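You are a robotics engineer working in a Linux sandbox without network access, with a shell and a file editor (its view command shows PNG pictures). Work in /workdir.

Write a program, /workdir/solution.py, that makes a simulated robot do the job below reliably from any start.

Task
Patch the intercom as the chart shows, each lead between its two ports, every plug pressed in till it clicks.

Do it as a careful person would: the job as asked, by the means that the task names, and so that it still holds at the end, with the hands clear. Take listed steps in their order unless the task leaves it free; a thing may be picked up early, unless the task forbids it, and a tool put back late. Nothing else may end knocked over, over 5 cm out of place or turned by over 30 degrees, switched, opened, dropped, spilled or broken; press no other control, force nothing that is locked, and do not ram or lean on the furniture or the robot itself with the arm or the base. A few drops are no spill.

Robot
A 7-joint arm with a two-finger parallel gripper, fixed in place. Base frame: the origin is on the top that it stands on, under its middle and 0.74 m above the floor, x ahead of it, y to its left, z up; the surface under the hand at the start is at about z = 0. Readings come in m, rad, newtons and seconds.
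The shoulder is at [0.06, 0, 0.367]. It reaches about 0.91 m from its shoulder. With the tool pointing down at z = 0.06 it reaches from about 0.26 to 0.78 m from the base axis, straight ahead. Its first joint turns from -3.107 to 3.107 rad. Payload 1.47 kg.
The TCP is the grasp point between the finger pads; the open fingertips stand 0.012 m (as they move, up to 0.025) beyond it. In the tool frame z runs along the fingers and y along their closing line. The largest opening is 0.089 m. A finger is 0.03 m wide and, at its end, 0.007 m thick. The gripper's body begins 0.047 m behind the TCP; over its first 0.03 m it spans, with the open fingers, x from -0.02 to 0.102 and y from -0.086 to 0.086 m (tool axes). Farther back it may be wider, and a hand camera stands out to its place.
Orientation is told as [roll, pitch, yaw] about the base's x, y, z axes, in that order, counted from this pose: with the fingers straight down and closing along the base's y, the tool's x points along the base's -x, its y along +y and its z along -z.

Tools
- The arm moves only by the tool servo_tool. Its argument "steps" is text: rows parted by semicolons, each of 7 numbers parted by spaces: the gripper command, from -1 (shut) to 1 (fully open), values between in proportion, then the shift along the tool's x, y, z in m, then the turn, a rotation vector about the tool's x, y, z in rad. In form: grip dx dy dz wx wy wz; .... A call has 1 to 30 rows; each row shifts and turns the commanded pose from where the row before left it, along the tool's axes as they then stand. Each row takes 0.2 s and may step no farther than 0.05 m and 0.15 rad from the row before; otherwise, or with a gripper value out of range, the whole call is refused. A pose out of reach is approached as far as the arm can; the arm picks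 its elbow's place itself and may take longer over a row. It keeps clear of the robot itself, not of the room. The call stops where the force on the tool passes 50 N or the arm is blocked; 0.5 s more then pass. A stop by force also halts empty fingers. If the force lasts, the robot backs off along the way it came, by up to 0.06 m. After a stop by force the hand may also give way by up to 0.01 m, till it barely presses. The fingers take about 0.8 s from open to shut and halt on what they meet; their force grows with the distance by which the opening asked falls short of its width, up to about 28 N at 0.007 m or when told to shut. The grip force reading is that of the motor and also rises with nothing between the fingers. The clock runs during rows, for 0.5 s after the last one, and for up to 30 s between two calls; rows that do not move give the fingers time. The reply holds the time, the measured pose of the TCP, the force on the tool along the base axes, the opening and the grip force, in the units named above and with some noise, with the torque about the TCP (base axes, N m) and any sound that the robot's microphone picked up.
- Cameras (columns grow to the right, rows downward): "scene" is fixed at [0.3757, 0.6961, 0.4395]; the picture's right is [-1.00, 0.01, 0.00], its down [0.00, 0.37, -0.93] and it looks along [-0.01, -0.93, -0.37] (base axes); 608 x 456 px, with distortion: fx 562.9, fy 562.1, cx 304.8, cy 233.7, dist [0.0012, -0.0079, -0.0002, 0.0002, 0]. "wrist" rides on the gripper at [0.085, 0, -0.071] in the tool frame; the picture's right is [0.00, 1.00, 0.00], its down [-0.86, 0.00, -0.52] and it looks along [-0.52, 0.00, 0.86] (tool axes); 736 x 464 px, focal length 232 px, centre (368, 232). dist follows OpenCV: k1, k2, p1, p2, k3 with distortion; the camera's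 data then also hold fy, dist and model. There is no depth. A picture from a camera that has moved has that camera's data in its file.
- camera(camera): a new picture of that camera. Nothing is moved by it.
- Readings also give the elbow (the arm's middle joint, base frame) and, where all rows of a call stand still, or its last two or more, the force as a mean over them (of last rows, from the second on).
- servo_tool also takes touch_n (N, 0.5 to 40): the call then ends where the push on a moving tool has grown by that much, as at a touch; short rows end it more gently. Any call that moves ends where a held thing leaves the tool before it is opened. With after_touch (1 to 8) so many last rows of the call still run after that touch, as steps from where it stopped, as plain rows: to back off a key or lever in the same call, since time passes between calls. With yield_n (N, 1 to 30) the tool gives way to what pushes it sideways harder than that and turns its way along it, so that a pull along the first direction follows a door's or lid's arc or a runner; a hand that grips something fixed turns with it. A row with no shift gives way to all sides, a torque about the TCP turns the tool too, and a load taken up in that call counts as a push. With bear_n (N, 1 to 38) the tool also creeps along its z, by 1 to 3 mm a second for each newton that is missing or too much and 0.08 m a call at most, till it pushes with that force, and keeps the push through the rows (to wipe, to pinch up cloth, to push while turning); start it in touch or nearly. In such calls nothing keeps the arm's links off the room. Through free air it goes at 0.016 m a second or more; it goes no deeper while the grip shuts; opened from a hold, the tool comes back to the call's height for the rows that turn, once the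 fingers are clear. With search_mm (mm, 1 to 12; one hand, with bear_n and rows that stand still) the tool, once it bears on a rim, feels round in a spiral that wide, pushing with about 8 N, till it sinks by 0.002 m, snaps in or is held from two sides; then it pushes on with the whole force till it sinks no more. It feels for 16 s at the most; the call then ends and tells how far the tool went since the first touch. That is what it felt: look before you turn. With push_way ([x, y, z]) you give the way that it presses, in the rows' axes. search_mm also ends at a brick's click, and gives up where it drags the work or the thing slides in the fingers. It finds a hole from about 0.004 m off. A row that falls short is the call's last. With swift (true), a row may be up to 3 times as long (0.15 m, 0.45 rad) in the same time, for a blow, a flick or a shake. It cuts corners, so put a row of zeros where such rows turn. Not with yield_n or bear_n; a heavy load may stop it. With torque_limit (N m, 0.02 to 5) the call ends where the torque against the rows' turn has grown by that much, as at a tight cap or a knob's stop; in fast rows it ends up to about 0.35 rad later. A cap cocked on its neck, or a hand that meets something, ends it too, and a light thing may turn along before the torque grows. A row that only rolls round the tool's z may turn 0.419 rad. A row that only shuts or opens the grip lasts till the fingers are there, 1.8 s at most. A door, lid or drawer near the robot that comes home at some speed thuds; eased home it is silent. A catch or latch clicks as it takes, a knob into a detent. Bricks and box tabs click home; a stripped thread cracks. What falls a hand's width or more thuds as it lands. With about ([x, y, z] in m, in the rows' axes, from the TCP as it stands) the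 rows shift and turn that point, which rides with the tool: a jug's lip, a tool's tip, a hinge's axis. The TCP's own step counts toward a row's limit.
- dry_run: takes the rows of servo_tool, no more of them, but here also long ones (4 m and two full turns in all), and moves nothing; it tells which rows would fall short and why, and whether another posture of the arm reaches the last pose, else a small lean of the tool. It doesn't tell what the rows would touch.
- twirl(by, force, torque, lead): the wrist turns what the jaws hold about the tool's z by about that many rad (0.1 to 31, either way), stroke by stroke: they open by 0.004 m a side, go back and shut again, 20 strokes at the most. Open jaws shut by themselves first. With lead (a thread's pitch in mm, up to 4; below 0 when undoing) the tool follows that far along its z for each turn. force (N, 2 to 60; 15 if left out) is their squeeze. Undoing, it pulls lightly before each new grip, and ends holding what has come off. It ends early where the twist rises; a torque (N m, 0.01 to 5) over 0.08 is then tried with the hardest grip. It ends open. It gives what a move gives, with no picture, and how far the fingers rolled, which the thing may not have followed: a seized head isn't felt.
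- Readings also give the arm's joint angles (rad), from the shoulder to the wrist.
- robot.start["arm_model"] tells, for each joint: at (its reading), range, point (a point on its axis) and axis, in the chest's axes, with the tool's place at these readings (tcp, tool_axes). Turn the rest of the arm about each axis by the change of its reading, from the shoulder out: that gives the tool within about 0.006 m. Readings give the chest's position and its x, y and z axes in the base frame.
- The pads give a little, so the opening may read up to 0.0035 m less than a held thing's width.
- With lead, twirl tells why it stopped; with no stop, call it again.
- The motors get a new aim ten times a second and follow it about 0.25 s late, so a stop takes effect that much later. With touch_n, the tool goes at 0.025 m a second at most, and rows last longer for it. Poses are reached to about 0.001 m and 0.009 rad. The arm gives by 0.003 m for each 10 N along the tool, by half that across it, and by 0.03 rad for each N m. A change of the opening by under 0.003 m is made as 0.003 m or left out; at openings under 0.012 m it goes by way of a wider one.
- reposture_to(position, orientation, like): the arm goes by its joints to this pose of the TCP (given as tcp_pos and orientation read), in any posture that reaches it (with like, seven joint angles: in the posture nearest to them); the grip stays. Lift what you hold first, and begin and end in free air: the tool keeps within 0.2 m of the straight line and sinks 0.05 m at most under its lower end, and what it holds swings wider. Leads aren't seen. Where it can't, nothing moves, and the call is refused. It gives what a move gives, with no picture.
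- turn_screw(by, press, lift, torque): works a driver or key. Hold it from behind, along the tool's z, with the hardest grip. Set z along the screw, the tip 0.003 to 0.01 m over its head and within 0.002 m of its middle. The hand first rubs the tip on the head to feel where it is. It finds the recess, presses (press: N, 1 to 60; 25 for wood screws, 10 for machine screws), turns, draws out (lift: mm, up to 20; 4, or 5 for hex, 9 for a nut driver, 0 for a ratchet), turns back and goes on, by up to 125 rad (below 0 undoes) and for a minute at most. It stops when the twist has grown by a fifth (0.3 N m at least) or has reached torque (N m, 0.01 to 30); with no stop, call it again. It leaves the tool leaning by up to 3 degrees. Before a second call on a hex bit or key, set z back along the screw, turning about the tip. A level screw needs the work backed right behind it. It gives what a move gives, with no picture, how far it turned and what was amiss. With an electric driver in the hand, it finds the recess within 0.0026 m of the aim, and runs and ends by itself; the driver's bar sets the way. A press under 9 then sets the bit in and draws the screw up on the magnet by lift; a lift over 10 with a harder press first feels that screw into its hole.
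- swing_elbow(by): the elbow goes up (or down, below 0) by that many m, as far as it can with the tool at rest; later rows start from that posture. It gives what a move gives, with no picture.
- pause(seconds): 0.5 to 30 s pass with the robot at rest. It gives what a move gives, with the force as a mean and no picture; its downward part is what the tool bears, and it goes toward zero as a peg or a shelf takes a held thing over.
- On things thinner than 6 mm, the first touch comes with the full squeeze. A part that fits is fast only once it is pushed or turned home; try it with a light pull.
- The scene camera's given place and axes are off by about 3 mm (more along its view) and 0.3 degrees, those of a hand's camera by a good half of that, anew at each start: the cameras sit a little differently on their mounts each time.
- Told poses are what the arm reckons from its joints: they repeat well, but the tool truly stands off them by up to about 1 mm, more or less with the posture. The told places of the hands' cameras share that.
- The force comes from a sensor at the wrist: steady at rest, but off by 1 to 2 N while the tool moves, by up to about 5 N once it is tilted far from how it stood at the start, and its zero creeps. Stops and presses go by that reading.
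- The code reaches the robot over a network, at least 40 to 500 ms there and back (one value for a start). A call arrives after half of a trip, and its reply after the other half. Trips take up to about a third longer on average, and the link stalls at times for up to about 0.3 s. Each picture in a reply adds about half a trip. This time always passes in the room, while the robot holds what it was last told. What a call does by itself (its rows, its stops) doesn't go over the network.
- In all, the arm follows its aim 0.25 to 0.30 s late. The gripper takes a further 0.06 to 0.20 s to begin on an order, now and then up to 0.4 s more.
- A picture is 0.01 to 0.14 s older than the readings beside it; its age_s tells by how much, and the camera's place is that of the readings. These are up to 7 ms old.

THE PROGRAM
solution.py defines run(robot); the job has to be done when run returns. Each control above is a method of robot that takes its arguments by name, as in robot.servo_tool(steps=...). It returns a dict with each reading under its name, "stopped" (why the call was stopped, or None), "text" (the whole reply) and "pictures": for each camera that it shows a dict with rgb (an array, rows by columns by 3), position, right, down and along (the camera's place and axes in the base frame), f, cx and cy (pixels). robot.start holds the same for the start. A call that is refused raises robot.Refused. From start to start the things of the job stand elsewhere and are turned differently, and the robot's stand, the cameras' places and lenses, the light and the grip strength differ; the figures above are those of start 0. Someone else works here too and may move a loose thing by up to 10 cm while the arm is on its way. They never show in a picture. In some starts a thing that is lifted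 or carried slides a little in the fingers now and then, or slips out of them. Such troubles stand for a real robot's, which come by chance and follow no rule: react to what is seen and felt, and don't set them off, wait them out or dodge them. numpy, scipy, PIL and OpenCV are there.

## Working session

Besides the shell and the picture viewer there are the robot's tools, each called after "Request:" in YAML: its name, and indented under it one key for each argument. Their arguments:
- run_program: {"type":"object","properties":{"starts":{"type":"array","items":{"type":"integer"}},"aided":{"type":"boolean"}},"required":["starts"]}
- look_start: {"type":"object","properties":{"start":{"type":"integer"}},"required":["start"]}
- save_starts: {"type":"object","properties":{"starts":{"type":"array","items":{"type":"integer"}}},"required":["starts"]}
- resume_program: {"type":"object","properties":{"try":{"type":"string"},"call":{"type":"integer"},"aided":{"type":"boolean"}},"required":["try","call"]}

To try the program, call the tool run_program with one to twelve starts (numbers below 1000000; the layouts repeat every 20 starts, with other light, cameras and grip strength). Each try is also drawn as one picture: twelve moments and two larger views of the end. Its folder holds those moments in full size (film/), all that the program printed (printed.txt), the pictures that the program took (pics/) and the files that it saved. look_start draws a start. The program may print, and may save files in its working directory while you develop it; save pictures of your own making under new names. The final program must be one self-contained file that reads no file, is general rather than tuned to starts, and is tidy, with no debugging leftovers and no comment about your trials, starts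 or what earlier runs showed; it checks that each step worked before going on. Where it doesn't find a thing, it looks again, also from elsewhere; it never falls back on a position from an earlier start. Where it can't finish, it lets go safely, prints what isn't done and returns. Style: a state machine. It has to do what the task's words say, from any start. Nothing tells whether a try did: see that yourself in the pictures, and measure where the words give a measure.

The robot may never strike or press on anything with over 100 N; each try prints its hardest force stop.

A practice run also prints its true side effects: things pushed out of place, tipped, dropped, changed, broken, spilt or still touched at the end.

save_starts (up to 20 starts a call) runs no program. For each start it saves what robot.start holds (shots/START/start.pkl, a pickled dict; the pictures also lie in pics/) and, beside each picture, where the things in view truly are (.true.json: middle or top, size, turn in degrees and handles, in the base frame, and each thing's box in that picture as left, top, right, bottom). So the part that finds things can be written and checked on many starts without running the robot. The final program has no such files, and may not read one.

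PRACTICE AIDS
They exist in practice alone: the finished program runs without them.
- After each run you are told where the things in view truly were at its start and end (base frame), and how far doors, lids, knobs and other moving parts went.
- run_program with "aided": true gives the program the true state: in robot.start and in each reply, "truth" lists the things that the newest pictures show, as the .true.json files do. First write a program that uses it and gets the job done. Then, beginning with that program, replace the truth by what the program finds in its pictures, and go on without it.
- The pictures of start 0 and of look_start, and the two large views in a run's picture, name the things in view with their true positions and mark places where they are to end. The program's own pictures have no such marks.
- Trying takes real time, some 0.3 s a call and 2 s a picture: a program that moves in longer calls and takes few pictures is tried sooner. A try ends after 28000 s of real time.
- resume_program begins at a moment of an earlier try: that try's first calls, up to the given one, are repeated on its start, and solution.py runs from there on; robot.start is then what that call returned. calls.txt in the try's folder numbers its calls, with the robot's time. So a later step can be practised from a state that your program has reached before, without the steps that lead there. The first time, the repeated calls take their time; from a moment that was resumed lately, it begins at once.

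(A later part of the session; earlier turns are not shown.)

```bash
cd /workdir; cat > dev/lib0.py <<'E'
import numpy as np, cv2, pickle, time
from scipy.spatial.transform import Rotation as Rot
R0=np.diag([-1.,1.,-1.])
def rot_of(o): return Rot.from_euler('xyz',o).as_matrix()@R0
def ori_of(R): return Rot.from_matrix(R@R0).as_euler('xyz')
def Rz(a): return Rot.from_rotvec([0,0,a]).as_matrix()
def Ry(a): return Rot.from_rotvec([0,a,0]).as_matrix()
def unit(v): v=np.asarray(v,float); return v/np.linalg.norm(v)
class Arm:
    def __init__(s,robot):
        s.r=robot; s.last=robot.start; s.grip=1.0; s.n=0
    @property
    def p(s): return np.array(s.last['tcp_pos'])
    @property
    def R(s): return rot_of(s.last['orientation'])
    def rows(s,way,step=0.04,turn=0.14):
        p,R=s.p,s.R; out=[]
        for q,Q in way:
            q=np.asarray(q,float)
            w=Rot.from_matrix(R.T@Q).as_rotvec()
            n=int(max(1,np.ceil(np.linalg.norm(q-p)/step),np.ceil(np.linalg.norm(w)/turn)))
            d=(q-p)/n
            for i in range(n):
                out.append([s.grip,*(R.T@d),*(w/n)]); R=R@Rot.from_rotvec(w/n).as_matrix()
            p=q
        return out
    def send(s,rows,**k):
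        for i in range(0,len(rows),30):
            t=time.time()
            s.last=s.r.servo_tool(steps='; '.join(' '.join(f'{v:.5f}' for v in r) for r in rows[i:i+30]),**k)
            s.show(f'rows{len(rows[i:i+30])} rt{time.time()-t:.1f}')
            if s.last['stopped']: break
        return s.last
    def show(s,tag=''):
        l=s.last
        print(tag,'t',l['time'],'p',l['tcp_pos'],'o',l['orientation'],'F',l['wrist_force'],'w',l['gripper_width'],l['finger_force'],'stop',l['stopped'],l.get('sound',''),list(l.get('pictures',{})))
    def go(s,p,R=None,step=0.04,turn=0.14,**k):
        return s.send(s.rows([(p,s.R if R is None else R)],step,turn),**k)
    def jaws(s,w,n=1):
        s.grip=float(np.clip(2*w/0.089-1,-1,1)); return s.send([[s.grip,0,0,0,0,0,0]]*n)
    def pic(s,name,cam='wrist'):
        t=time.time()
        r=s.r.camera(camera=cam); p=r['pictures'][cam]
        d=dict(p); d['read']={k:v for k,v in s.last.items() if k not in('pictures',)}; d['truth']=r.get('truth')
        pickle.dump(d,open(f'{name}.pkl','wb')); cv2.imwrite(f'{name}.png',p['rgb'][...,::-1])
        print('pic',name,f'{time.time()-t:.1f}')
        return d
E
cat dev/lib0.py > solution.py; cat >> solution.py <<'E'
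def run(robot):
    a=Arm(robot)
    print(robot.start.keys()); print(robot.start.get('truth'))
    a.go([0.36,-0.18,0.28],R0); print(a.last['text']); print(a.last.keys())
    a.pic('a0')
    a.go([0.36,-0.18,0.16],R0); a.pic('a1')
    a.go([0.34,-0.18,0.09],R0); a.pic('a2')
    a.go([0.42,-0.18,0.11],R0); a.pic('a3')
    a.pic('s3','scene')
    a.go([0.36,-0.18,0.2],R0)
    a.go([0.37,0.265,0.2],R0); a.pic('a4')
    a.go([0.39,0.265,0.04],R0); a.pic('a5')
    a.go([0.34,0.265,0.04],Ry(-0.5)@R0); a.pic('a6')
    a.go([0.37,0.265,0.2],R0)
    a.jaws(0.0); a.pic('a7')
    a.jaws(0.016); a.pic('a8')
    print(a.last['text'])
    print(robot.dry_run(steps='1 0.3 0 0 0 0 0; 1 -1.0 0 0 0 0 0'))
E
```

```text
(no output)
```

Request:
run_program:
  starts: [4]
  aided: true

```text
start 4: the program ran to its end; ended at 27 s after 22 calls; force stops 0; side effects: none; picture: runs/002_start4/film.png
truly, at the start (base frame, m): red patch lead middle [0.437, 0.109, 0.003]; red plug middle [0.332, 0.159, 0.007], turned -105.0 degrees; red plug middle [0.321, 0.118, 0.007], turned -105.0 degrees; blue patch lead middle [0.438, -0.399, 0.003]; blue plug middle [0.32, -0.407, 0.007], turned -57.0 degrees; blue plug middle [0.343, -0.442, 0.007], turned -57.0 degrees; yellow patch lead middle [0.338, 0.049, 0.003]; yellow plug middle [0.223, 0.067, 0.007], turned -89.0 degrees; yellow plug middle [0.224, 0.025, 0.007], turned -89.0 degrees; green patch lead middle [0.267, -0.588, 0.003]; green plug middle [0.178, -0.513, 0.007], turned -119.0 degrees; green plug middle [0.157, -0.55, 0.007], turned -119.0 degrees; orange patch lead middle [0.487, 0.282, 0.003]; orange plug middle [0.37, 0.284, 0.007], turned -81.0 degrees; orange plug middle [0.377, 0.243,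 0.007], turned -81.0 degrees; patch chart middle [0.602, -0.238, 0.133], turned -86.0 degrees
truly, at the end (base frame, m): red patch lead middle [0.437, 0.109, 0.003]; red plug middle [0.332, 0.159, 0.007], turned -105.0 degrees; red plug middle [0.321, 0.118, 0.007], turned -105.0 degrees; blue patch lead middle [0.438, -0.399, 0.003]; blue plug middle [0.32, -0.407, 0.007], turned -57.0 degrees; blue plug middle [0.343, -0.442, 0.007], turned -57.0 degrees; yellow patch lead middle [0.338, 0.049, 0.003]; yellow plug middle [0.223, 0.067, 0.007], turned -89.0 degrees; yellow plug middle [0.224, 0.025, 0.007], turned -89.0 degrees; green patch lead middle [0.267, -0.588, 0.003]; green plug middle [0.178, -0.513, 0.007], turned -119.0 degrees; green plug middle [0.157, -0.55, 0.007], turned -119.0 degrees; orange patch lead middle [0.487, 0.282, 0.003]; orange plug middle [0.37, 0.284, 0.007], turned -81.0 degrees; orange plug middle [0.377, 0.243, 0.007], turned -81.0 degrees
w 1: the arm would meet the robot's body; short by 0.26 m and 0.0 rad; no clear posture reaches the last pose from here)", 'truth': [{'name': 'red patch lead', 'centre': [0.437, 0.109, 0.003], 'corners': [[0.342, 0.113, 0.007], [0.505, 0.072, 0.002], [0.511, 0.105, 0.002], [0.353, 0.153, 0.007]], 'top_z': 0.007}, {'name': 'red plug', 'centre': [0.332, 0.159, 0.007], 'size': [0.016, 0.014, 0.049], 'yaw': -105.0, 'tilt': 90, 'foot_top_z': [0.0, 0.014]}, {'name': 'red plug', 'centre': [0.321, 0.118, 0.007], 'size': [0.016, 0.014, 0.049], 'yaw': -105.0, 'tilt': 90, 'foot_top_z': [0.0, 0.014]}, {'name': 'blue patch lead', 'centre': [0.438, -0.399, 0.003], 'corners': [[0.339, -0.395, 0.007], [0.361, -0.43, 0.007], [0.512, -0.42, 0.002], [0.508, -0.381, 0.002]], 'top_z': 0.007}, {'name': 'blue plug',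 'centre': [0.32, -0.407, 0.007], 'size': [0.016, 0.014, 0.049], 'yaw': -57.0, 'tilt': 90, 'foot_top_z': [0.0, 0.014]}, {'name': 'blue plug', 'centre': [0.343, -0.442, 0.007], 'size': [0.016, 0.014, 0.049], 'yaw': -57.0, 'tilt': 90, 'foot_top_z': [0.0, 0.014]}, {'name': 'yellow patch lead', 'centre': [0.338, 0.049, 0.003], 'corners': [[0.245, 0.068, 0.007], [0.246, 0.026, 0.007], [0.415, 0.037, 0.002], [0.416, 0.064, 0.002]], 'top_z': 0.007}, {'name': 'yellow plug', 'centre': [0.223, 0.067, 0.007], 'size': [0.016, 0.014, 0.049], 'yaw': -89.0, 'tilt': 90, 'foot_top_z': [0.0, 0.014]}, {'name': 'yellow plug', 'centre': [0.224, 0.025, 0.007], 'size': [0.016, 0.014, 0.049], 'yaw': -89.0, 'tilt': 90, 'foot_top_z': [0.0, 0.014]}, {'name': 'green patch lead', 'centre': [0.267, -0.588, 0.003], 'corners': [[0.176, -0.561, 0.007], [0.327, -0.636, 0.002], [0.342, -0.609, 0.002], [0.197, -0.524, 0.007]], 'top_z': 0.007}, {'name': 'green plug', 'centre': [0.178, -0.513, 0.007], 'size': [0.016, 0.014, 0.049], 'yaw': -119.0, 'tilt': 90, 'foot_top_z': [0.0, 0.014]}, {'name': 'green plug', 'centre': [0.157, -0.55, 0.007], 'size': [0.016, 0.014, 0.049], 'yaw': -119.0, 'tilt': 90, 'foot_top_z': [0.0, 0.014]}, {'name': 'orange patch lead', 'centre': [0.487, 0.282, 0.003], 'corners': [[0.392, 0.288, 0.007], [0.399, 0.246, 0.007], [0.565, 0.281, 0.002], [0.562, 0.308, 0.002]], 'top_z': 0.007}, {'name': 'orange plug', 'centre': [0.37, 0.284, 0.007], 'size': [0.016, 0.014, 0.049], 'yaw': -81.0, 'tilt': 90, 'foot_top_z': [0.0, 0.014]}, {'name': 'orange plug', 'centre': [0.377, 0.243, 0.007], 'size': [0.016, 0.014, 0.049], 'yaw': -81.0, 'tilt': 90, 'foot_top_z': [0.0, 0.014]}], 'pictures': {}}
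```

```bash
cd /workdir; ls -R runs/002_start4 | head -70; cut -c1-330 runs/002_start4/printed.txt; cut -c1-150 runs/002_start4/calls.txt | head
```

```text
runs/002_start4:
a0.pkl
a0.png
a1.pkl
a1.png
a2.pkl
a2.png
a3.pkl
a3.png
a4.pkl
a4.png
a5.pkl
a5.png
a6.pkl
a6.png
a7.pkl
a7.png
a8.pkl
a8.png
calls.txt
film
film.png
pics
printed.txt
s3.pkl
s3.png
solution.py

runs/002_start4/film:
00_0s.png
01_0s.png
02_6s.png
03_6s.png
04_9s.png
05_9s.png
06_16s.png
07_16s.png
08_22s.png
09_22s.png
10_27s.png
11_27s.png

runs/002_start4/pics:
000_scene.json
000_scene.png
000_wrist.json
000_wrist.png
002_wrist.json
002_wrist.png
004_wrist.json
004_wrist.png
007_wrist.json
007_wrist.png
009_wrist.json
009_wrist.png
010_scene.json
010_scene.png
014_wrist.json
014_wrist.png
016_wrist.json
016_wrist.png
018_wrist.json
018_wrist.png
022_wrist.json
022_wrist.png
024_wrist.json
024_wrist.png
dict_keys(['stopped', 'text', 'time', 'tcp_pos', 'orientation', 'wrist_force', 'torque', 'gripper_width', 'finger_force', 'joint angles', 'elbow', 'chest position', 'chest axes', 'truth', 'pictures', 'arm_model'])
[{'name': 'red patch lead', 'centre': [0.437, 0.109, 0.003], 'corners': [[0.342, 0.113, 0.007], [0.505, 0.072, 0.002], [0.511, 0.105, 0.002], [0.353, 0.153, 0.007]], 'top_z': 0.007}, {'name': 'red plug', 'centre': [0.332, 0.159, 0.007], 'size': [0.016, 0.014, 0.049], 'yaw': -105.0, 'tilt': 90, 'foot_top_z': [0.0, 0.014]}, {'name
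rows6 rt1.6 t 2.0 p [0.3608, -0.1796, 0.2799] o [0.0, 0.003, 0.0] F [0.0, 0.1, 0.1] w 0.0888 0.1 stop None  []
time: 2.0
tcp_pos: [0.3608, -0.1796, 0.2799]
orientation: [0.0, 0.003, 0.0]
wrist_force: [0.0, 0.1, 0.1]
torque: [-0.02, 0.0, 0.0]
gripper_width: 0.0888
finger_force: 0.1
joint angles: [-0.967, -0.377, 0.41, 2.525, 0.175, 0.974, 2.459]
elbow: [0.041, 0.0641, 0.6568]
joints allow a turn about the tool's z of: [1.396, -6.283]
chest position: [0.0001, -0.0001, 0.367]
chest axes: [[1.0, 0.0, 0.0], [0.0, 1.0, 0.0], [0.0, 0.0, 1.0]]
dict_keys(['stopped', 'text', 'time', 'tcp_pos', 'orientation', 'wrist_force', 'torque', 'gripper_width', 'finger_force', 'joint angles', 'elbow', "joints allow a turn about the tool's z of", 'chest position', 'chest axes', 'truth', 'pictures'])
pic a0 1.0
rows3 rt1.0 t 4.0 p [0.3596, -0.1801, 0.1599] o [0.002, 0.001, 0.002] F [0.1, 0.2, -0.1] w 0.0888 0.0 stop None  []
pic a1 0.8
rows2 rt1.3 t 5.9 p [0.3403, -0.1809, 0.0898] o [-0.002, -0.001, -0.007] F [0.1, 0.1, -0.3] w 0.0888 0.0 stop None  []
pic a2 1.1
rows3 rt1.1 t 8.2 p [0.4204, -0.1797, 0.1108] o [-0.002, -0.002, 0.002] F [-0.3, 0.3, -0.1] w 0.0888 0.0 stop None  []
pic a3 0.9
pic s3 1.0
rows3 rt0.9 t 10.8 p [0.3591, -0.1798, 0.2] o [-0.003, -0.005, 0.003] F [0.2, -0.3, -0.3] w 0.0888 0.0 stop None  []
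rows12 rt2.5 t 15.8 p [0.3705, 0.2658, 0.2015] o [0.002, 0.003, 0.0] F [-0.1, 0.0, -0.1] w 0.0888 0.1 stop None  []
pic a4 1.0
rows5 rt1.8 t 18.0 p [0.3834, 0.2649, 0.1017] o [0.005, 0.004, 0.0] F [-0.4, 0.1, 0.3] w 0.0888 0.0 stop None  []
pic a5 1.0
rows4 rt0.7 t 19.8 p [0.3833, 0.265, 0.1019] o [0.005, 0.004, 0.0] F [-0.2, 0.1, 0.4] w 0.0888 0.1 stop None  []
pic a6 0.8
rows3 rt1.5 t 21.9 p [0.369, 0.2649, 0.2002] o [0.002, -0.002, 0.0] F [-0.3, 0.0, 0.2] w 0.0888 0.2 stop None  []
rows1 rt1.3 t 23.8 p [0.3691, 0.265, 0.1998] o [0.0, 0.0, 0.0] F [-0.5, 0.0, 0.3] w 0.0 21.3 stop None  []
pic a7 0.8
rows1 rt0.9 t 25.9 p [0.369, 0.265, 0.1997] o [0.0, 0.0, 0.0] F [-0.4, 0.1, 0.3] w 0.0159 0.1 stop None  []
pic a8 0.8
time: 25.9
tcp_pos: [0.369, 0.265, 0.1997]
orientation: [0.0, 0.0, 0.0]
wrist_force: [-0.4, 0.1, 0.3]
mean force: [-0.35, 0.03, 0.14]
torque: [-0.02, -0.07, 0.01]
gripper_width: 0.0159
finger_force: 0.1
joint angles: [-1.056, -1.71, 1.295, 2.316, 1.487, 1.868, 2.918]
elbow: [-0.04, 0.2789, 0.3401]
joints allow a turn about the tool's z of: [0.0, -0.349]
chest position: [0.0001, -0.0001, 0.367]
chest axes: [[1.0, 0.0, 0.0], [0.0, 1.0, 0.0], [0.0, 0.0, 1.0]]
{'stopped': None, 'text': "would fall short: row 1, 2 (row 1: the arm would meet the robot's body; short by 0.26 m and 0.0 rad; no clear posture reaches the last pose from here)", 'would fall short': "row 1, 2 (row 1: the arm would meet the robot's body; short by 0.26 m and 0.0 rad; no clear posture reaches the last pose from he
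1 2.0 s servo_tool
2 2.3 s camera
3 4.0 s servo_tool
4 4.4 s camera
5 5.9 s servo_tool
6 6.3 s camera
7 8.2 s servo_tool
8 8.5 s camera
9 9.0 s camera
10 10.8 s servo_tool
```

```bash
cd /workdir/runs/002_start4; python3 -c "
import cv2,numpy as np
a=[cv2.imread(f'a{i}.png') for i in (1,2,3,8)]
cv2.imwrite('/workdir/dev/v.png',np.vstack([np.hstack(a[:2]),np.hstack(a[2:])]))
a=cv2.imread('a2.png')[40:240,220:520]; b=cv2.imread('a3.png')[30:230,220:520]; c=cv2.imread('a5.png')[80:280,220:520]
f=lambda x:cv2.resize(cv2.convertScaleAbs(x,alpha=1.5),None,fx=2,fy=2,interpolation=cv2.INTER_CUBIC)
cv2.imwrite('/workdir/dev/v2.png',np.hstack([f(a),f(b),f(c)]))
"
```

```text
(no output)
```

View /workdir/dev/v.png

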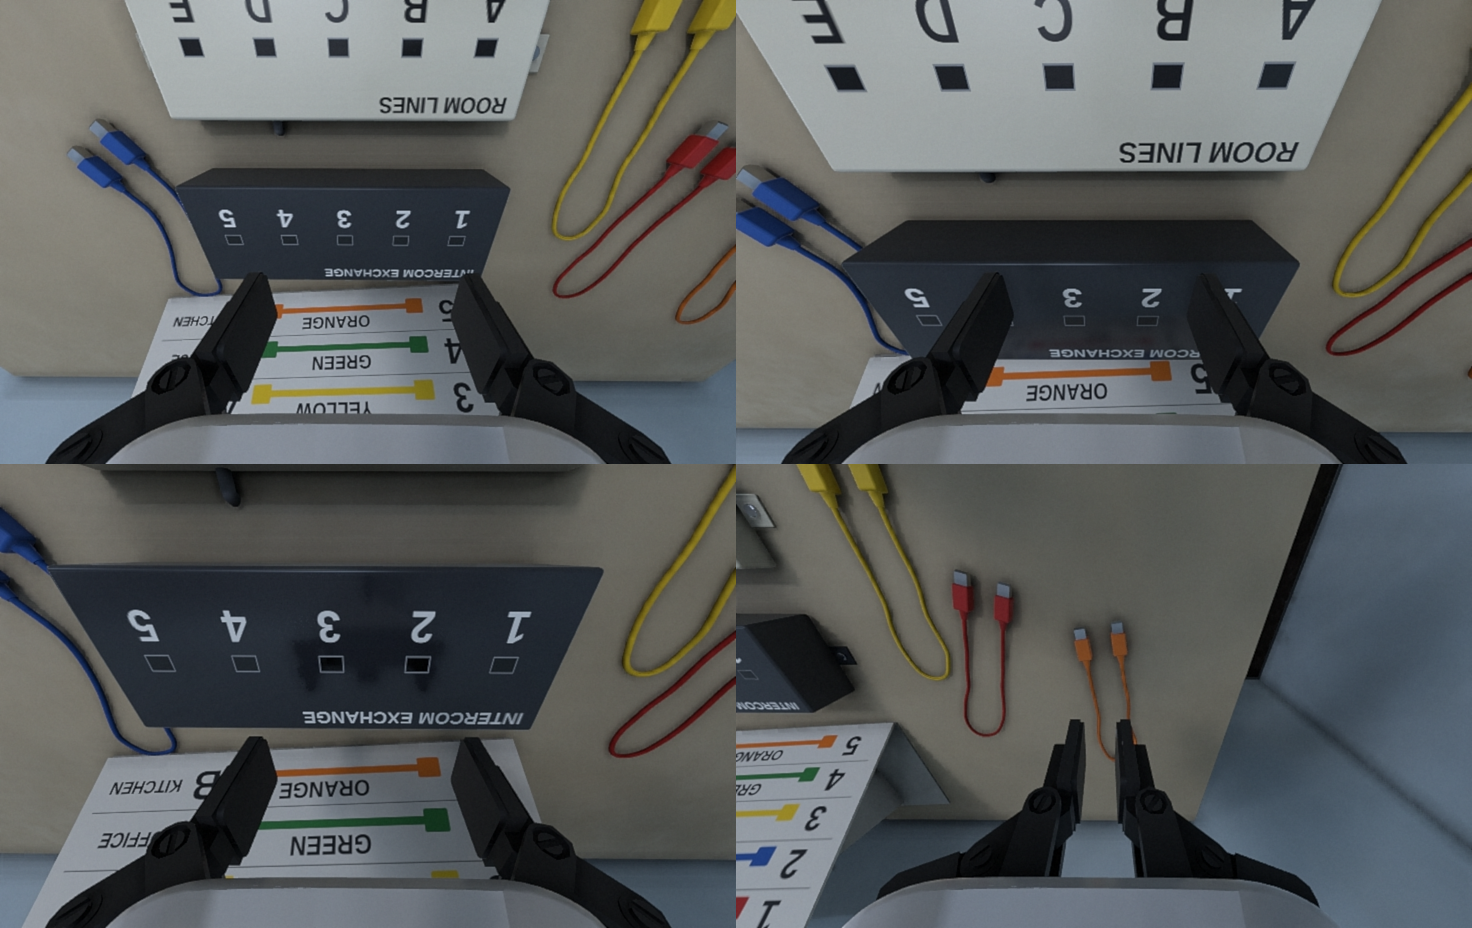

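View /workdir/dev/v2.png

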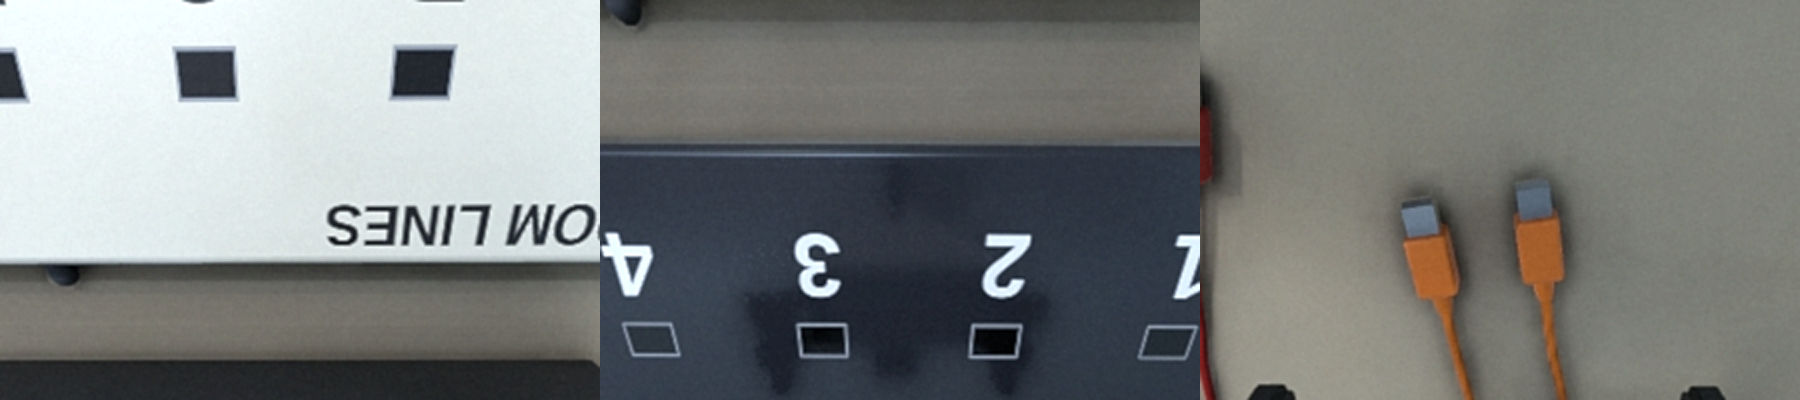

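```bash
cd /workdir; cat > dev/geo.py <<'E'
import pickle,numpy as np,cv2
def load(f): return pickle.load(open(f,'rb'))
def axes(p): return np.array([p['right'],p['down'],p['along']],float)
def proj(p,X):
    c=(np.asarray(X,float)-p['position'])@axes(p).T
    return np.stack([p['cx']+p['f']*c[...,0]/c[...,2],p['cy']+p.get('fy',p['f'])*c[...,1]/c[...,2]],-1)
def ray(p,uv):
    uv=np.asarray(uv,float)
    return np.stack([(uv[...,0]-p['cx'])/p['f'],(uv[...,1]-p['cy'])/p['f'],np.ones(uv.shape[:-1])],-1)@axes(p)
def hit(p,uv,z):
    r=ray(p,uv); return p['position']+r*((z-p['position'][2])/r[...,2:3])
def tri(obs):
    A=np.zeros((3,3));b=np.zeros(3)
    for p,uv in obs:
        r=ray(p,uv);r/=np.linalg.norm(r);M=np.eye(3)-np.outer(r,r);A+=M;b+=M@p['position']
    return np.linalg.solve(A,b)
def ortho(p,c,z,sx,sy,res,ang=0):
    u,v=np.meshgrid((np.arange(int(sx/res))+.5)*res-sx/2,(np.arange(int(sy/res))+.5)*res-sy/2)
    ca,sa=np.cos(ang),np.sin(ang)
    X=np.stack([c[0]+u*ca+v*sa,c[1]+u*sa-v*ca,np.full_like(u,z)],-1)
    uv=proj(p,X).astype(np.float32)
    return cv2.remap(p['rgb'],uv[...,0],uv[...,1],cv2.INTER_CUBIC)
E
cat > dev/m1.py <<'E'
from geo import *
D='/workdir/runs/002_start4/'
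a0,a1,a2,a3,a5=[load(D+f'a{i}.pkl') for i in (0,1,2,3,5)]
def cen(p,uv,r,dark):
    g=p['rgb'].mean(2); u,v=uv; w=g[v-r:v+r+1,u-r:u+r+1]
    m=(w<(w.min()+w.max())/2) if dark else (w>np.median(w)+0.3*(w.max()-np.median(w)))
    y,x=np.nonzero(m); return np.array([x.mean()+u-r,y.mean()+v-r])
for u1,u2 in zip([(191,47),(264,47),(338,47),(412,47),(486,48)],[(109,78),(215,77),(322,76),(431,76),(541,75)]):
    print(tri([(a1,cen(a1,u1,16,1)),(a2,cen(a2,u2,24,1))]).round(4))
for u1,u3 in zip([(234,240),(289,240),(345,240),(401,240),(456,241)],[(160,199),(245,200),(331,200),(417,201),(504,201)]):
    print(tri([(a1,cen(a1,u1,10,0)),(a3,cen(a3,u3,17,0))]).round(4))
print('exch corners',[hit(a3,uv,0.05).round(4) for uv in [(50,104),(603,106),(529,264),(146,262)]])
print('room corners',[hit(a1,uv,0.03).round(4) for uv in [(170,118),(515,120)]])
o1=ortho(a2,(0.27,-0.19),0.03,0.06,0.06,0.0001,-np.pi/2);o2=ortho(a3,(0.41,-0.19),0.05,0.06,0.06,0.0001,-np.pi/2)
o3=ortho(a5,(0.375,0.284),0.014,0.06,0.06,0.0001,np.radians(-81))
cv2.imwrite('v.png',np.hstack([o1,o2,o3])[...,::-1])
print(pickle.load(open('/workdir/shots/4/start.pkl','rb'))['arm_model'])
E
cd dev; python3 m1.py
```

```text
[ 0.2495 -0.3006  0.0303]
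[ 0.2496 -0.2506  0.0309]
[ 0.2495 -0.2012  0.0293]
[ 0.2495 -0.1506  0.0276]
[ 0.2498 -0.1007  0.0298]
[ 0.3883 -0.3006  0.0557]
[ 0.3899 -0.2521  0.0535]
[ 0.3872 -0.2007  0.0592]
[ 0.3912 -0.1511  0.0525]
[ 0.3883 -0.1026  0.0574]
exch corners [array([ 0.341 , -0.3368,  0.05  ]), array([ 0.3414, -0.0643,  0.05  ]), array([ 0.4408, -0.0648,  0.05  ]), array([ 0.4399, -0.3384,  0.05  ])]
room corners [array([ 0.2931, -0.3344,  0.03  ]), array([ 0.2943, -0.0661,  0.03  ])]
{'at': [-1.21597, -0.23492, 0.09372, 2.31588, 0.02496, 1.06186, 2.00381], 'range': [[-3.05433, 3.05433], [-2.02458, 2.05949], [-3.05433, 3.05433], [-0.05236, 3.15905], [-3.05433, 3.05433], [-1.65806, 3.10669], [-3.05433, 3.05433]], 'point': [[0.06, 0.0, 0.0], [0.06, 0.0, 0.0], [0.0363, 0.064, 0.285], [0.0586, 0.018, 0.2972], [0.2018, -0.2867, 0.1972], [0.2018, -0.2867, 0.1972], [0.2337, -0.3554, 0.1001]], 'axis': [[0.0, 0.0, 1.0], [0.9377, 0.3475, 0.0], [-0.0809, 0.2183, 0.9725], [0.902, 0.4312, -0.0218], [0.3666, -0.7915, -0.4891], [0.9074, 0.4203, 0.0], [-0.0008, 0.0018, -1.0]], 'slides': [False, False, False, False, False, False, False], 'tcp': [0.2335, -0.3552, -0.0497], 'tool_axes': [[-1.0, -0.0008, 0.0008], [-0.0008, 1.0, 0.0018], [-0.0008, 0.0018, -1.0]]}
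```

View /workdir/dev/v.png

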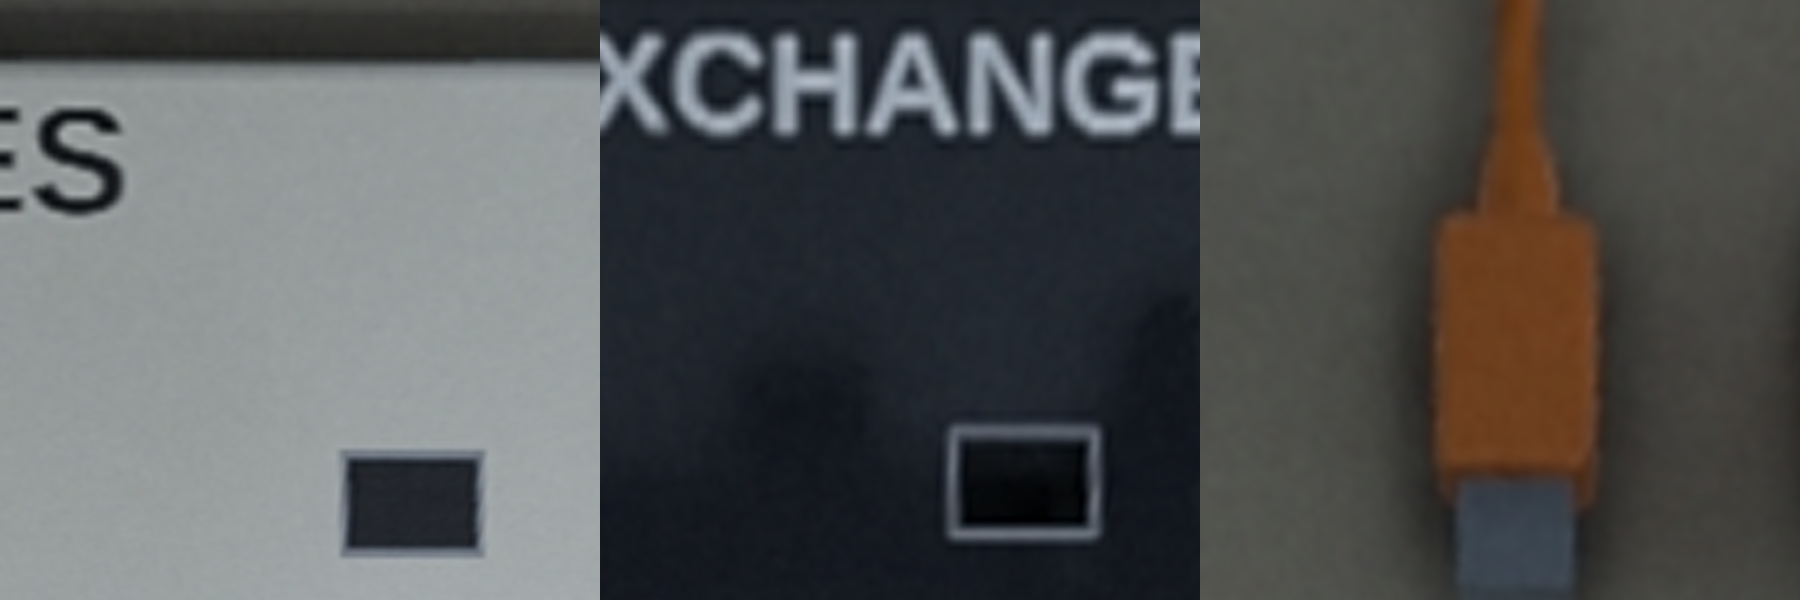

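```bash
cd /workdir; cat > dev/m2.py <<'E'
from geo import *
for s in (4,0,5,8,2,13):
    d=load(f'/workdir/shots/{s}/start.pkl'); m=d['arm_model']
    P=np.array(m['point']);A=np.array(m['axis']);A/=np.linalg.norm(A,axis=1)[:,None]
    from scipy.spatial.transform import Rotation as Rot
    tcp=np.array(m['tcp']);T=np.array(m['tool_axes']).T
    # undo to zero
    for i in range(6,-1,-1):
        R=Rot.from_rotvec(-A[i]*m['at'][i]).as_matrix()
        P[i+1:]=(P[i+1:]-P[i])@R.T+P[i];A[i+1:]=A[i+1:]@R.T;tcp=R@(tcp-P[i])+P[i];T=R@T
    if s in(4,0): print(P.round(4),A.round(3),tcp.round(4),T.round(3),sep='\n')
    print(s,d['chest position'],P[0],tcp.round(4))
ims=[]
for s in (4,5,13,0):
    d=load(f'/workdir/shots/{s}/start.pkl')
    o=ortho(d['pictures']['wrist'],(0.1,0),0.10,0.6,0.6,0.0015)
    for v in np.arange(-0.2,0.41,0.05):
        x=int((v+0.2)/0.0015); cv2.line(o,(x,0),(x,6),(255,255,0),1); cv2.line(o,(0,x),(6,x),(255,255,0),1)
    ims.append(cv2.convertScaleAbs(o,alpha=1.6))
cv2.imwrite('v.png',np.hstack(ims)[...,::-1])
E
cd dev; python3 m2.py; cd ..
cat dev/lib0.py > solution.py; cat >> solution.py <<'E'
def run(robot):
    a=Arm(robot)
    sc=robot.start['pictures']['scene']; c=sc['position']; al=sc['along']
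    p=c+al*0.36; p[2]-=0.07
    yaw=np.arctan2(al[1],al[0])-np.pi/2
    a.go(p,Rz(yaw)@R0); print(a.last['joint angles'])
    a.pic('b0','scene')
    a.jaws(0.016); a.pic('b1','scene')
    a.go(p,Rz(yaw-np.pi/2)@R0); print(a.last['joint angles']);a.pic('b2','scene')
    a.jaws(0.036); a.pic('b3','scene')
E
```

```text
[[ 6.000e-02  0.000e+00  0.000e+00]
 [ 6.000e-02  0.000e+00  0.000e+00]
 [ 6.000e-02  0.000e+00  2.931e-01]
 [ 1.125e-01  0.000e+00  2.931e-01]
 [ 3.510e-02  0.000e+00  6.356e-01]
 [ 3.510e-02  0.000e+00  6.356e-01]
 [-4.090e-02  1.000e-04  7.326e-01]]
[[ 0.  0.  1.]
 [-0.  1.  0.]
 [-0. -0.  1.]
 [ 0.  1. -0.]
 [ 0.  0.  1.]
 [ 0.  1. -0.]
 [-0.  0.  1.]]
[-4.100e-02  2.000e-04  8.824e-01]
[[-1. -0. -0.]
 [ 0. -1.  0.]
 [-0.  0.  1.]]
4 [0.0001, -0.0001, 0.367] [0.06 0.   0.  ] [-4.100e-02  2.000e-04  8.824e-01]
[[ 6.000e-02  0.000e+00  0.000e+00]
 [ 6.000e-02  0.000e+00  0.000e+00]
 [ 6.000e-02  1.000e-04  2.930e-01]
 [ 1.125e-01 -0.000e+00  2.931e-01]
 [ 3.510e-02 -0.000e+00  6.356e-01]
 [ 3.510e-02 -0.000e+00  6.356e-01]
 [-4.090e-02 -1.000e-04  7.326e-01]]
[[ 0.  0.  1.]
 [-0.  1.  0.]
 [ 0. -0.  1.]
 [-0.  1. -0.]
 [ 0.  0.  1.]
 [-0.  1. -0.]
 [ 0.  0.  1.]]
[-4.080e-02 -1.000e-04  8.824e-01]
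[[-1.  0.  0.]
 [-0. -1.  0.]
 [ 0.  0.  1.]]
0 [-0.0001, 0.0, 0.367] [0.06 0.   0.  ] [-4.080e-02 -1.000e-04  8.824e-01]
5 [0.0001, 0.0, 0.367] [0.06 0.   0.  ] [-0.0411  0.      0.8823]
8 [-0.0001, -0.0, 0.3669] [0.06 0.   0.  ] [-4.110e-02  1.000e-04  8.823e-01]
2 [-0.0, 0.0001, 0.367] [0.06 0.   0.  ] [-0.041  -0.      0.8822]
13 [0.0, 0.0001, 0.367] [0.06 0.   0.  ] [-0.041  -0.      0.8823]
```

View /workdir/dev/v.png

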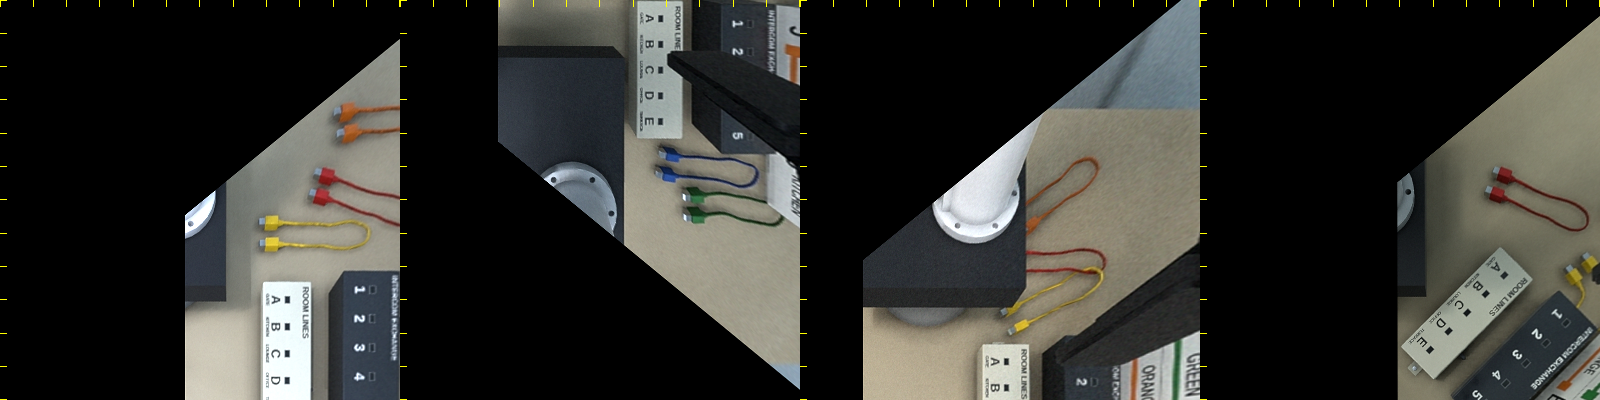

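Request:
run_program:
  starts: [4]

```text
start 4: the program ran to its end; ended at 12 s after 8 calls; force stops 0; side effects: none; picture: runs/003_start4/film.png
truly, at the start (base frame, m): red patch lead middle [0.437, 0.109, 0.003]; red plug middle [0.332, 0.159, 0.007], turned -105.0 degrees; red plug middle [0.321, 0.118, 0.007], turned -105.0 degrees; blue patch lead middle [0.438, -0.399, 0.003]; blue plug middle [0.32, -0.407, 0.007], turned -57.0 degrees; blue plug middle [0.343, -0.442, 0.007], turned -57.0 degrees; yellow patch lead middle [0.338, 0.049, 0.003]; yellow plug middle [0.223, 0.067, 0.007], turned -89.0 degrees; yellow plug middle [0.224, 0.025, 0.007], turned -89.0 degrees; green patch lead middle [0.267, -0.588, 0.003]; green plug middle [0.178, -0.513, 0.007], turned -119.0 degrees; green plug middle [0.157, -0.55, 0.007], turned -119.0 degrees; orange patch lead middle [0.487, 0.282, 0.003]; orange plug middle [0.37, 0.284, 0.007], turned -81.0 degrees; orange plug middle [0.377, 0.243, 0.007], turned -81.0 degrees; patch chart middle [0.602, -0.238, 0.133], turned -86.0 degrees
truly, at the end (base frame, m): red patch lead middle [0.437, 0.109, 0.003]; red plug middle [0.332, 0.159, 0.007], turned -105.0 degrees; red plug middle [0.321, 0.118, 0.007], turned -105.0 degrees; blue patch lead middle [0.438, -0.399, 0.003]; blue plug middle [0.343, -0.442, 0.007], turned -57.0 degrees; yellow patch lead middle [0.338, 0.049, 0.003]; yellow plug middle [0.223, 0.067, 0.007], turned -89.0 degrees; yellow plug middle [0.224, 0.025, 0.007], turned -89.0 degrees; green patch lead middle [0.267, -0.588, 0.003]; green plug middle [0.178, -0.513, 0.007], turned -119.0 degrees; green plug middle [0.157, -0.55, 0.007], turned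 -119.0 degrees; orange patch lead middle [0.487, 0.282, 0.003]; orange plug middle [0.37, 0.284, 0.007], turned -81.0 degrees; orange plug middle [0.377, 0.243, 0.007], turned -81.0 degrees
rows11 rt3.0 t 3.1 p [0.0357, -0.6783, 0.1829] o [0.002, 0.003, -0.625] F [0.1, 0.3, -0.3] w 0.0888 0.1 stop None  []
[-1.52, 0.899, -0.143, 1.127, 0.122, 1.126, 2.101]
pic b0 1.0
rows1 rt1.3 t 5.6 p [0.0358, -0.6781, 0.1827] o [-0.002, 0.003, -0.623] F [0.1, 0.4, -0.2] w 0.0155 0.0 stop None  []
pic b1 0.9
rows12 rt4.2 t 9.6 p [0.0382, -0.6781, 0.1827] o [0.002, 0.0, -1.99] F [-0.3, 0.2, 0.4] w 0.0155 0.0 stop None  []
[-1.012, 1.484, -1.623, 1.054, 1.52, 1.658, 3.06]
pic b2 1.0
rows1 rt1.1 t 11.6 p [0.0375, -0.6778, 0.1826] o [0.002, 0.0, -1.99] F [-0.1, 0.2, 0.2] w 0.0355 0.1 stop None  []
pic b3 0.9
```

```bash
cd /workdir/dev; cat > m3.py <<'E'
from geo import *
from lib0 import *
D='/workdir/runs/003_start4/'
ims=[]
for n,ax,off in (('b1',0,0.0),('b1',0,-0.012),('b2',1,0),('b3',1,0)):
    p=load(D+n+'.pkl'); R=rot_of(p['read']['orientation']); t=np.array(p['read']['tcp_pos'])
    res=0.0005
    u,v=np.meshgrid(np.arange(-0.1,0.13,res),np.arange(-0.22,0.04,res))
    X=t+u[...,None]*R[:,ax]+v[...,None]*R[:,2]+off*R[:,1-ax]
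    uv=proj(p,X).astype(np.float32)
    o=cv2.convertScaleAbs(cv2.remap(p['rgb'],uv[...,0],uv[...,1],cv2.INTER_CUBIC),alpha=1.7)
    g=o.copy()
    for k in np.arange(-0.1,0.13,0.02): x=int(round((k+0.1)/res)); cv2.line(g,(x,0),(x,600),(255,255,0) if abs(k)>1e-6 else (255,0,0),1)
    for k in np.arange(-0.22,0.04,0.02): x=int(round((k+0.22)/res)); cv2.line(g,(0,x),(600,x),(255,255,0) if abs(k)>1e-6 else (255,0,0),1)
    ims.append(cv2.addWeighted(o,.7,g,.3,0))
cv2.imwrite('v.png',np.hstack([ims[0],ims[2],ims[3]])[...,::-1])
E
python3 m3.py
```

```text
(no output)
```

View /workdir/dev/v.png

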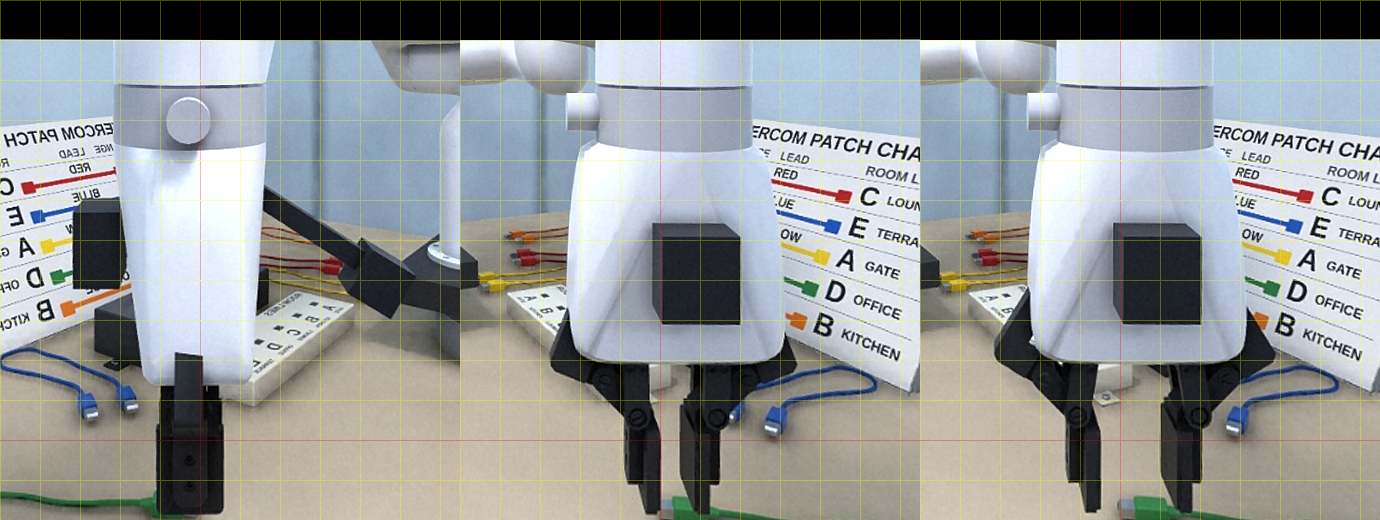

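```bash
cd /workdir; cat > dev/kin0.py <<'E'
def rodr(a,t):
    K=np.array([[0,-a[2],a[1]],[a[2],0,-a[0]],[-a[1],a[0],0]]); return np.eye(3)+np.sin(t)*K+(1-np.cos(t))*K@K
class Kin:
    def __init__(s,start):
        m=start['arm_model']; s.at=np.array(m['at']); c=np.array(start['chest position'])
        s.P=np.array(m['point'])+c; A=np.array(m['axis'],float); s.A=A/np.linalg.norm(A,axis=1)[:,None]
        s.tcp=np.array(m['tcp'])+c; s.T=Rot.from_matrix(np.array(m['tool_axes']).T).as_matrix(); s.lim=np.array(m['range'])
    def fk(s,q):
        R=np.eye(3);t=np.zeros(3);P=np.zeros((7,3));A=np.zeros((7,3))
        for i in range(7):
            P[i]=R@s.P[i]+t;A[i]=R@s.A[i]
            Q=rodr(s.A[i],q[i]-s.at[i]); t=t+R@(s.P[i]-Q@s.P[i]);R=R@Q
        return R@s.tcp+t,R@s.T,P,A
    def ik(s,p,R,q,it=80):
        q=np.array(q,float); w=np.array([0,0,1.,0,.3,0,0])
        for k in range(it):
            x,Q,P,A=s.fk(q)
            e=np.r_[p-x,0.3*Rot.from_matrix(R@Q.T).as_rotvec()]
            J=np.vstack([np.cross(A,x-P).T,0.3*A.T])
            Ji=J.T@np.linalg.inv(J@J.T+1e-4*np.eye(6))
            d=Ji@e
            if k<it-10: d+=(np.eye(7)-Ji@J)@(-0.3*w*q)
            q=np.clip(q+d/max(1,np.abs(d).max()/0.3),s.lim[:,0]+.05,s.lim[:,1]-.05)
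        return q,np.linalg.norm(e)
    def best(s,p,R):
        out=[]
        for j7 in(-2.2,0,2.2):
            q,e=s.ik(np.array(p),R,[np.arctan2(p[1],p[0]-.06),0.3,0,2,0,1,j7])
            if e<1e-3: out.append(q)
        return min(out,key=lambda q:q[2]**2+.3*q[4]**2+.1*q[6]**2) if out else None
def grasp_frame(n,u,al):
    n=np.array(n,float);u=np.array(u,float)
    z=np.cos(al)*n-np.sin(al)*u; x=np.sin(al)*n+np.cos(al)*u
    return np.column_stack([x,np.cross(z,x),z])
def repost(a,k,p,R):
    q=k.best(p,R); print('q',None if q is None else q.round(2))
    a.last=a.r.reposture_to(position=[float(v) for v in p],orientation=[float(v) for v in ori_of(R)],like=[float(v) for v in q]); a.show('repost'); print(a.last['joint angles'])
def plugs(a):
    for t in a.last.get('truth',[]):
        if 'plug' in t['name'] and a.col in t['name']: print('   ',t)
E
cat dev/lib0.py dev/kin0.py > solution.py; cat >> solution.py <<'E'
def run(robot):
    a=Arm(robot); k=Kin(robot.start); a.col='red'
    Z=np.array([0,0,1.])
    # finger length by touch
    Rv=Rz(np.pi)@R0
    repost(a,k,[0.3,0.22,0.15],Rv); a.jaws(0.016)
    a.go([0.3,0.22,0.04]); a.go([0.3,0.22,0.015],step=0.002,touch_n=3); print(a.last['text'].split('joint')[0])
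    a.go([0.3,0.22,0.15]); a.jaws(0.036)
    al=np.radians(45); ang=np.radians(-195); n=np.array([np.cos(ang),np.sin(ang),0]); c=np.array([0.321,0.118,0.007])
    R=grasp_frame(n,Z,al)
    front=c+n*(0.0245-0.014)
    c1=front-n*0.022; c1[2]=0.0015
    tcp=c1+0.015*R[:,0]-0.025*R[:,2]
    repost(a,k,tcp+[0,0,0.1],R)
    a.go(tcp+[0,0,0.02],R); a.pic('c0'); a.go(tcp,R,step=0.005,touch_n=4); a.go(tcp,R); a.pic('c1')
    a.jaws(0); a.pic('c2'); plugs(a)
    a.go(tcp+[0,0,0.12],R); a.pic('c3'); plugs(a); print(a.last['joint angles'])
    Rw=grasp_frame([0,-1,0],Z,np.pi/2)
    a.go([0.36,0.0,0.15],Rw); a.pic('c4'); plugs(a); print(a.last['joint angles']); a.pic('c4s','scene')
E
```

```text
(no output)
```

Request:
run_program:
  starts: [4]
  aided: true

```text
start 4: the program ran to its end; ended at 33 s after 19 calls; force stops 0; side effects: ic red lead b is still touched; picture: runs/004_start4/film.png
truly, at the start (base frame, m): red patch lead middle [0.437, 0.109, 0.003]; red plug middle [0.332, 0.159, 0.007], turned -105.0 degrees; red plug middle [0.321, 0.118, 0.007], turned -105.0 degrees; blue patch lead middle [0.438, -0.399, 0.003]; blue plug middle [0.32, -0.407, 0.007], turned -57.0 degrees; blue plug middle [0.343, -0.442, 0.007], turned -57.0 degrees; yellow patch lead middle [0.338, 0.049, 0.003]; yellow plug middle [0.223, 0.067, 0.007], turned -89.0 degrees; yellow plug middle [0.224, 0.025, 0.007], turned -89.0 degrees; green patch lead middle [0.267, -0.588, 0.003]; green plug middle [0.178, -0.513, 0.007], turned -119.0 degrees; green plug middle [0.157, -0.55, 0.007], turned -119.0 degrees; orange patch lead middle [0.487, 0.282, 0.003]; orange plug middle [0.37, 0.284, 0.007], turned -81.0 degrees; orange plug middle [0.377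, 0.243, 0.007], turned -81.0 degrees; patch chart middle [0.602, -0.238, 0.133], turned -86.0 degrees
truly, at the end (base frame, m): red patch lead middle [0.432, 0.122, 0.087]; red plug middle [0.326, 0.164, 0.012], turned -104.0 degrees; red plug middle [0.348, 0.029, 0.119], turned -28.0 degrees; blue patch lead middle [0.438, -0.399, 0.003]; blue plug middle [0.32, -0.407, 0.007], turned -57.0 degrees; blue plug middle [0.343, -0.442, 0.007], turned -57.0 degrees; yellow patch lead middle [0.338, 0.049, 0.003]; yellow plug middle [0.223, 0.067, 0.007], turned -89.0 degrees; yellow plug middle [0.224, 0.025, 0.007], turned -89.0 degrees; green patch lead middle [0.267, -0.588, 0.003]; green plug middle [0.178, -0.513, 0.007], turned -119.0 degrees; green plug middle [0.157, -0.55, 0.007], turned -119.0 degrees; orange patch lead middle [0.487, 0.282, 0.003]; orange plug middle [0.37, 0.284, 0.007], turned -81.0 degrees; orange plug middle [0.377, 0.243, 0.007], turned -81.0 degrees; patch chart middle [0.602, -0.238, 0.133], turned -86.0 degrees
ow 10: the force on the tool changed by as much as was asked; the commanded pose now lies on the row's line, as far along as the tool got  []
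time: 9.5
tcp_pos: [0.2996, 0.2203, 0.025]
orientation: [0.002, -0.002, 3.142]
wrist_force: [-0.2, 0.1, 0.2]
torque: [-0.01, -0.03, 0.0]
gripper_width: 0.0155
finger_force: 0.1

rows4 rt1.4 t 11.2 p [0.2987, 0.2191, 0.1498] o [0.0, 0.0, 3.142] F [0.0, 0.1, 0.1] w 0.0155 0.0 stop None  []
rows1 rt1.3 t 12.7 p [0.2991, 0.22, 0.1495] o [0.002, -0.002, 3.142] F [-0.3, -0.3, 0.1] w 0.0355 0.1 stop None  []
q [ 0.14  0.4   0.03  2.23  0.3   1.26 -2.92]
repost t 18.0 p [0.339, 0.1129, 0.1295] o [0.0, 0.787, -0.258] F [0.2, -0.2, -0.2] w 0.0355 0.1 stop None  []
[0.072, 0.403, 0.096, 2.227, 0.279, 1.26, -2.899]
rows2 rt1.5 t 19.5 p [0.3383, 0.1133, 0.0496] o [0.001, 0.787, -0.267] F [-0.4, -0.5, -0.3] w 0.0355 0.0 stop None  []
pic c0 1.1
rows4 rt1.4 t 21.7 p [0.3396, 0.1136, 0.0302] o [0.004, 0.784, -0.257] F [0.4, -0.1, -0.4] w 0.0355 0.1 stop None  []
rows1 rt0.8 t 22.8 p [0.3387, 0.1123, 0.0299] o [-0.007, 0.786, -0.265] F [-0.2, -0.6, -0.1] w 0.0355 0.0 stop None  []
pic c1 0.9
rows1 rt2.0 t 25.1 p [0.3391, 0.1125, 0.0301] o [-0.009, 0.786, -0.265] F [0.1, -0.1, -0.6] w 0.0159 27.7 stop None  []
pic c2 1.2
    {'name': 'red plug', 'centre': [0.332, 0.159, 0.007], 'size': [0.016, 0.014, 0.049], 'yaw': -105.0, 'tilt': 90, 'foot_top_z': [0.0, 0.014]}
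    {'name': 'red plug', 'centre': [0.32, 0.117, 0.007], 'size': [0.016, 0.014, 0.049], 'yaw': -105.0, 'tilt': 90, 'foot_top_z': [0.0, 0.014]}
rows3 rt3.7 t 27.4 p [0.3383, 0.1134, 0.1498] o [0.002, 0.785, -0.262] F [0.0, 0.1, -0.6] w 0.0159 27.9 stop None  []
pic c3 1.5
    {'name': 'red plug', 'centre': [0.332, 0.164, 0.01], 'size': [0.016, 0.014, 0.049], 'yaw': -110.0, 'tilt': 90, 'foot_top_z': [0.0, 0.021]}
    {'name': 'red plug', 'centre': [0.32, 0.119, 0.127], 'size': [0.016, 0.014, 0.049], 'yaw': -105.0, 'tilt': 93, 'foot_top_z': [0.119, 0.135]}
[0.066, 0.347, 0.099, 2.236, 0.279, 1.304, -2.887]
rows14 rt7.5 t 31.3 p [0.3547, 0.0299, 0.1498] o [0.153, 0.183, 1.105] F [-0.6, 0.5, -0.3] w 0.0159 27.9 stop None  []
pic c4 1.8
    {'name': 'red plug', 'centre': [0.326, 0.164, 0.012], 'size': [0.016, 0.014, 0.049], 'yaw': -104.0, 'tilt': 72, 'foot_top_z': [-0.004, 0.028]}
    {'name': 'red plug', 'centre': [0.349, 0.029, 0.12], 'size': [0.016, 0.014, 0.049], 'yaw': -29.0, 'tilt': 59, 'foot_top_z': [0.1, 0.139]}
[-1.375, 1.913, 1.759, 2.512, -1.45, 2.135, -3.06]
pic c4s 1.5
```

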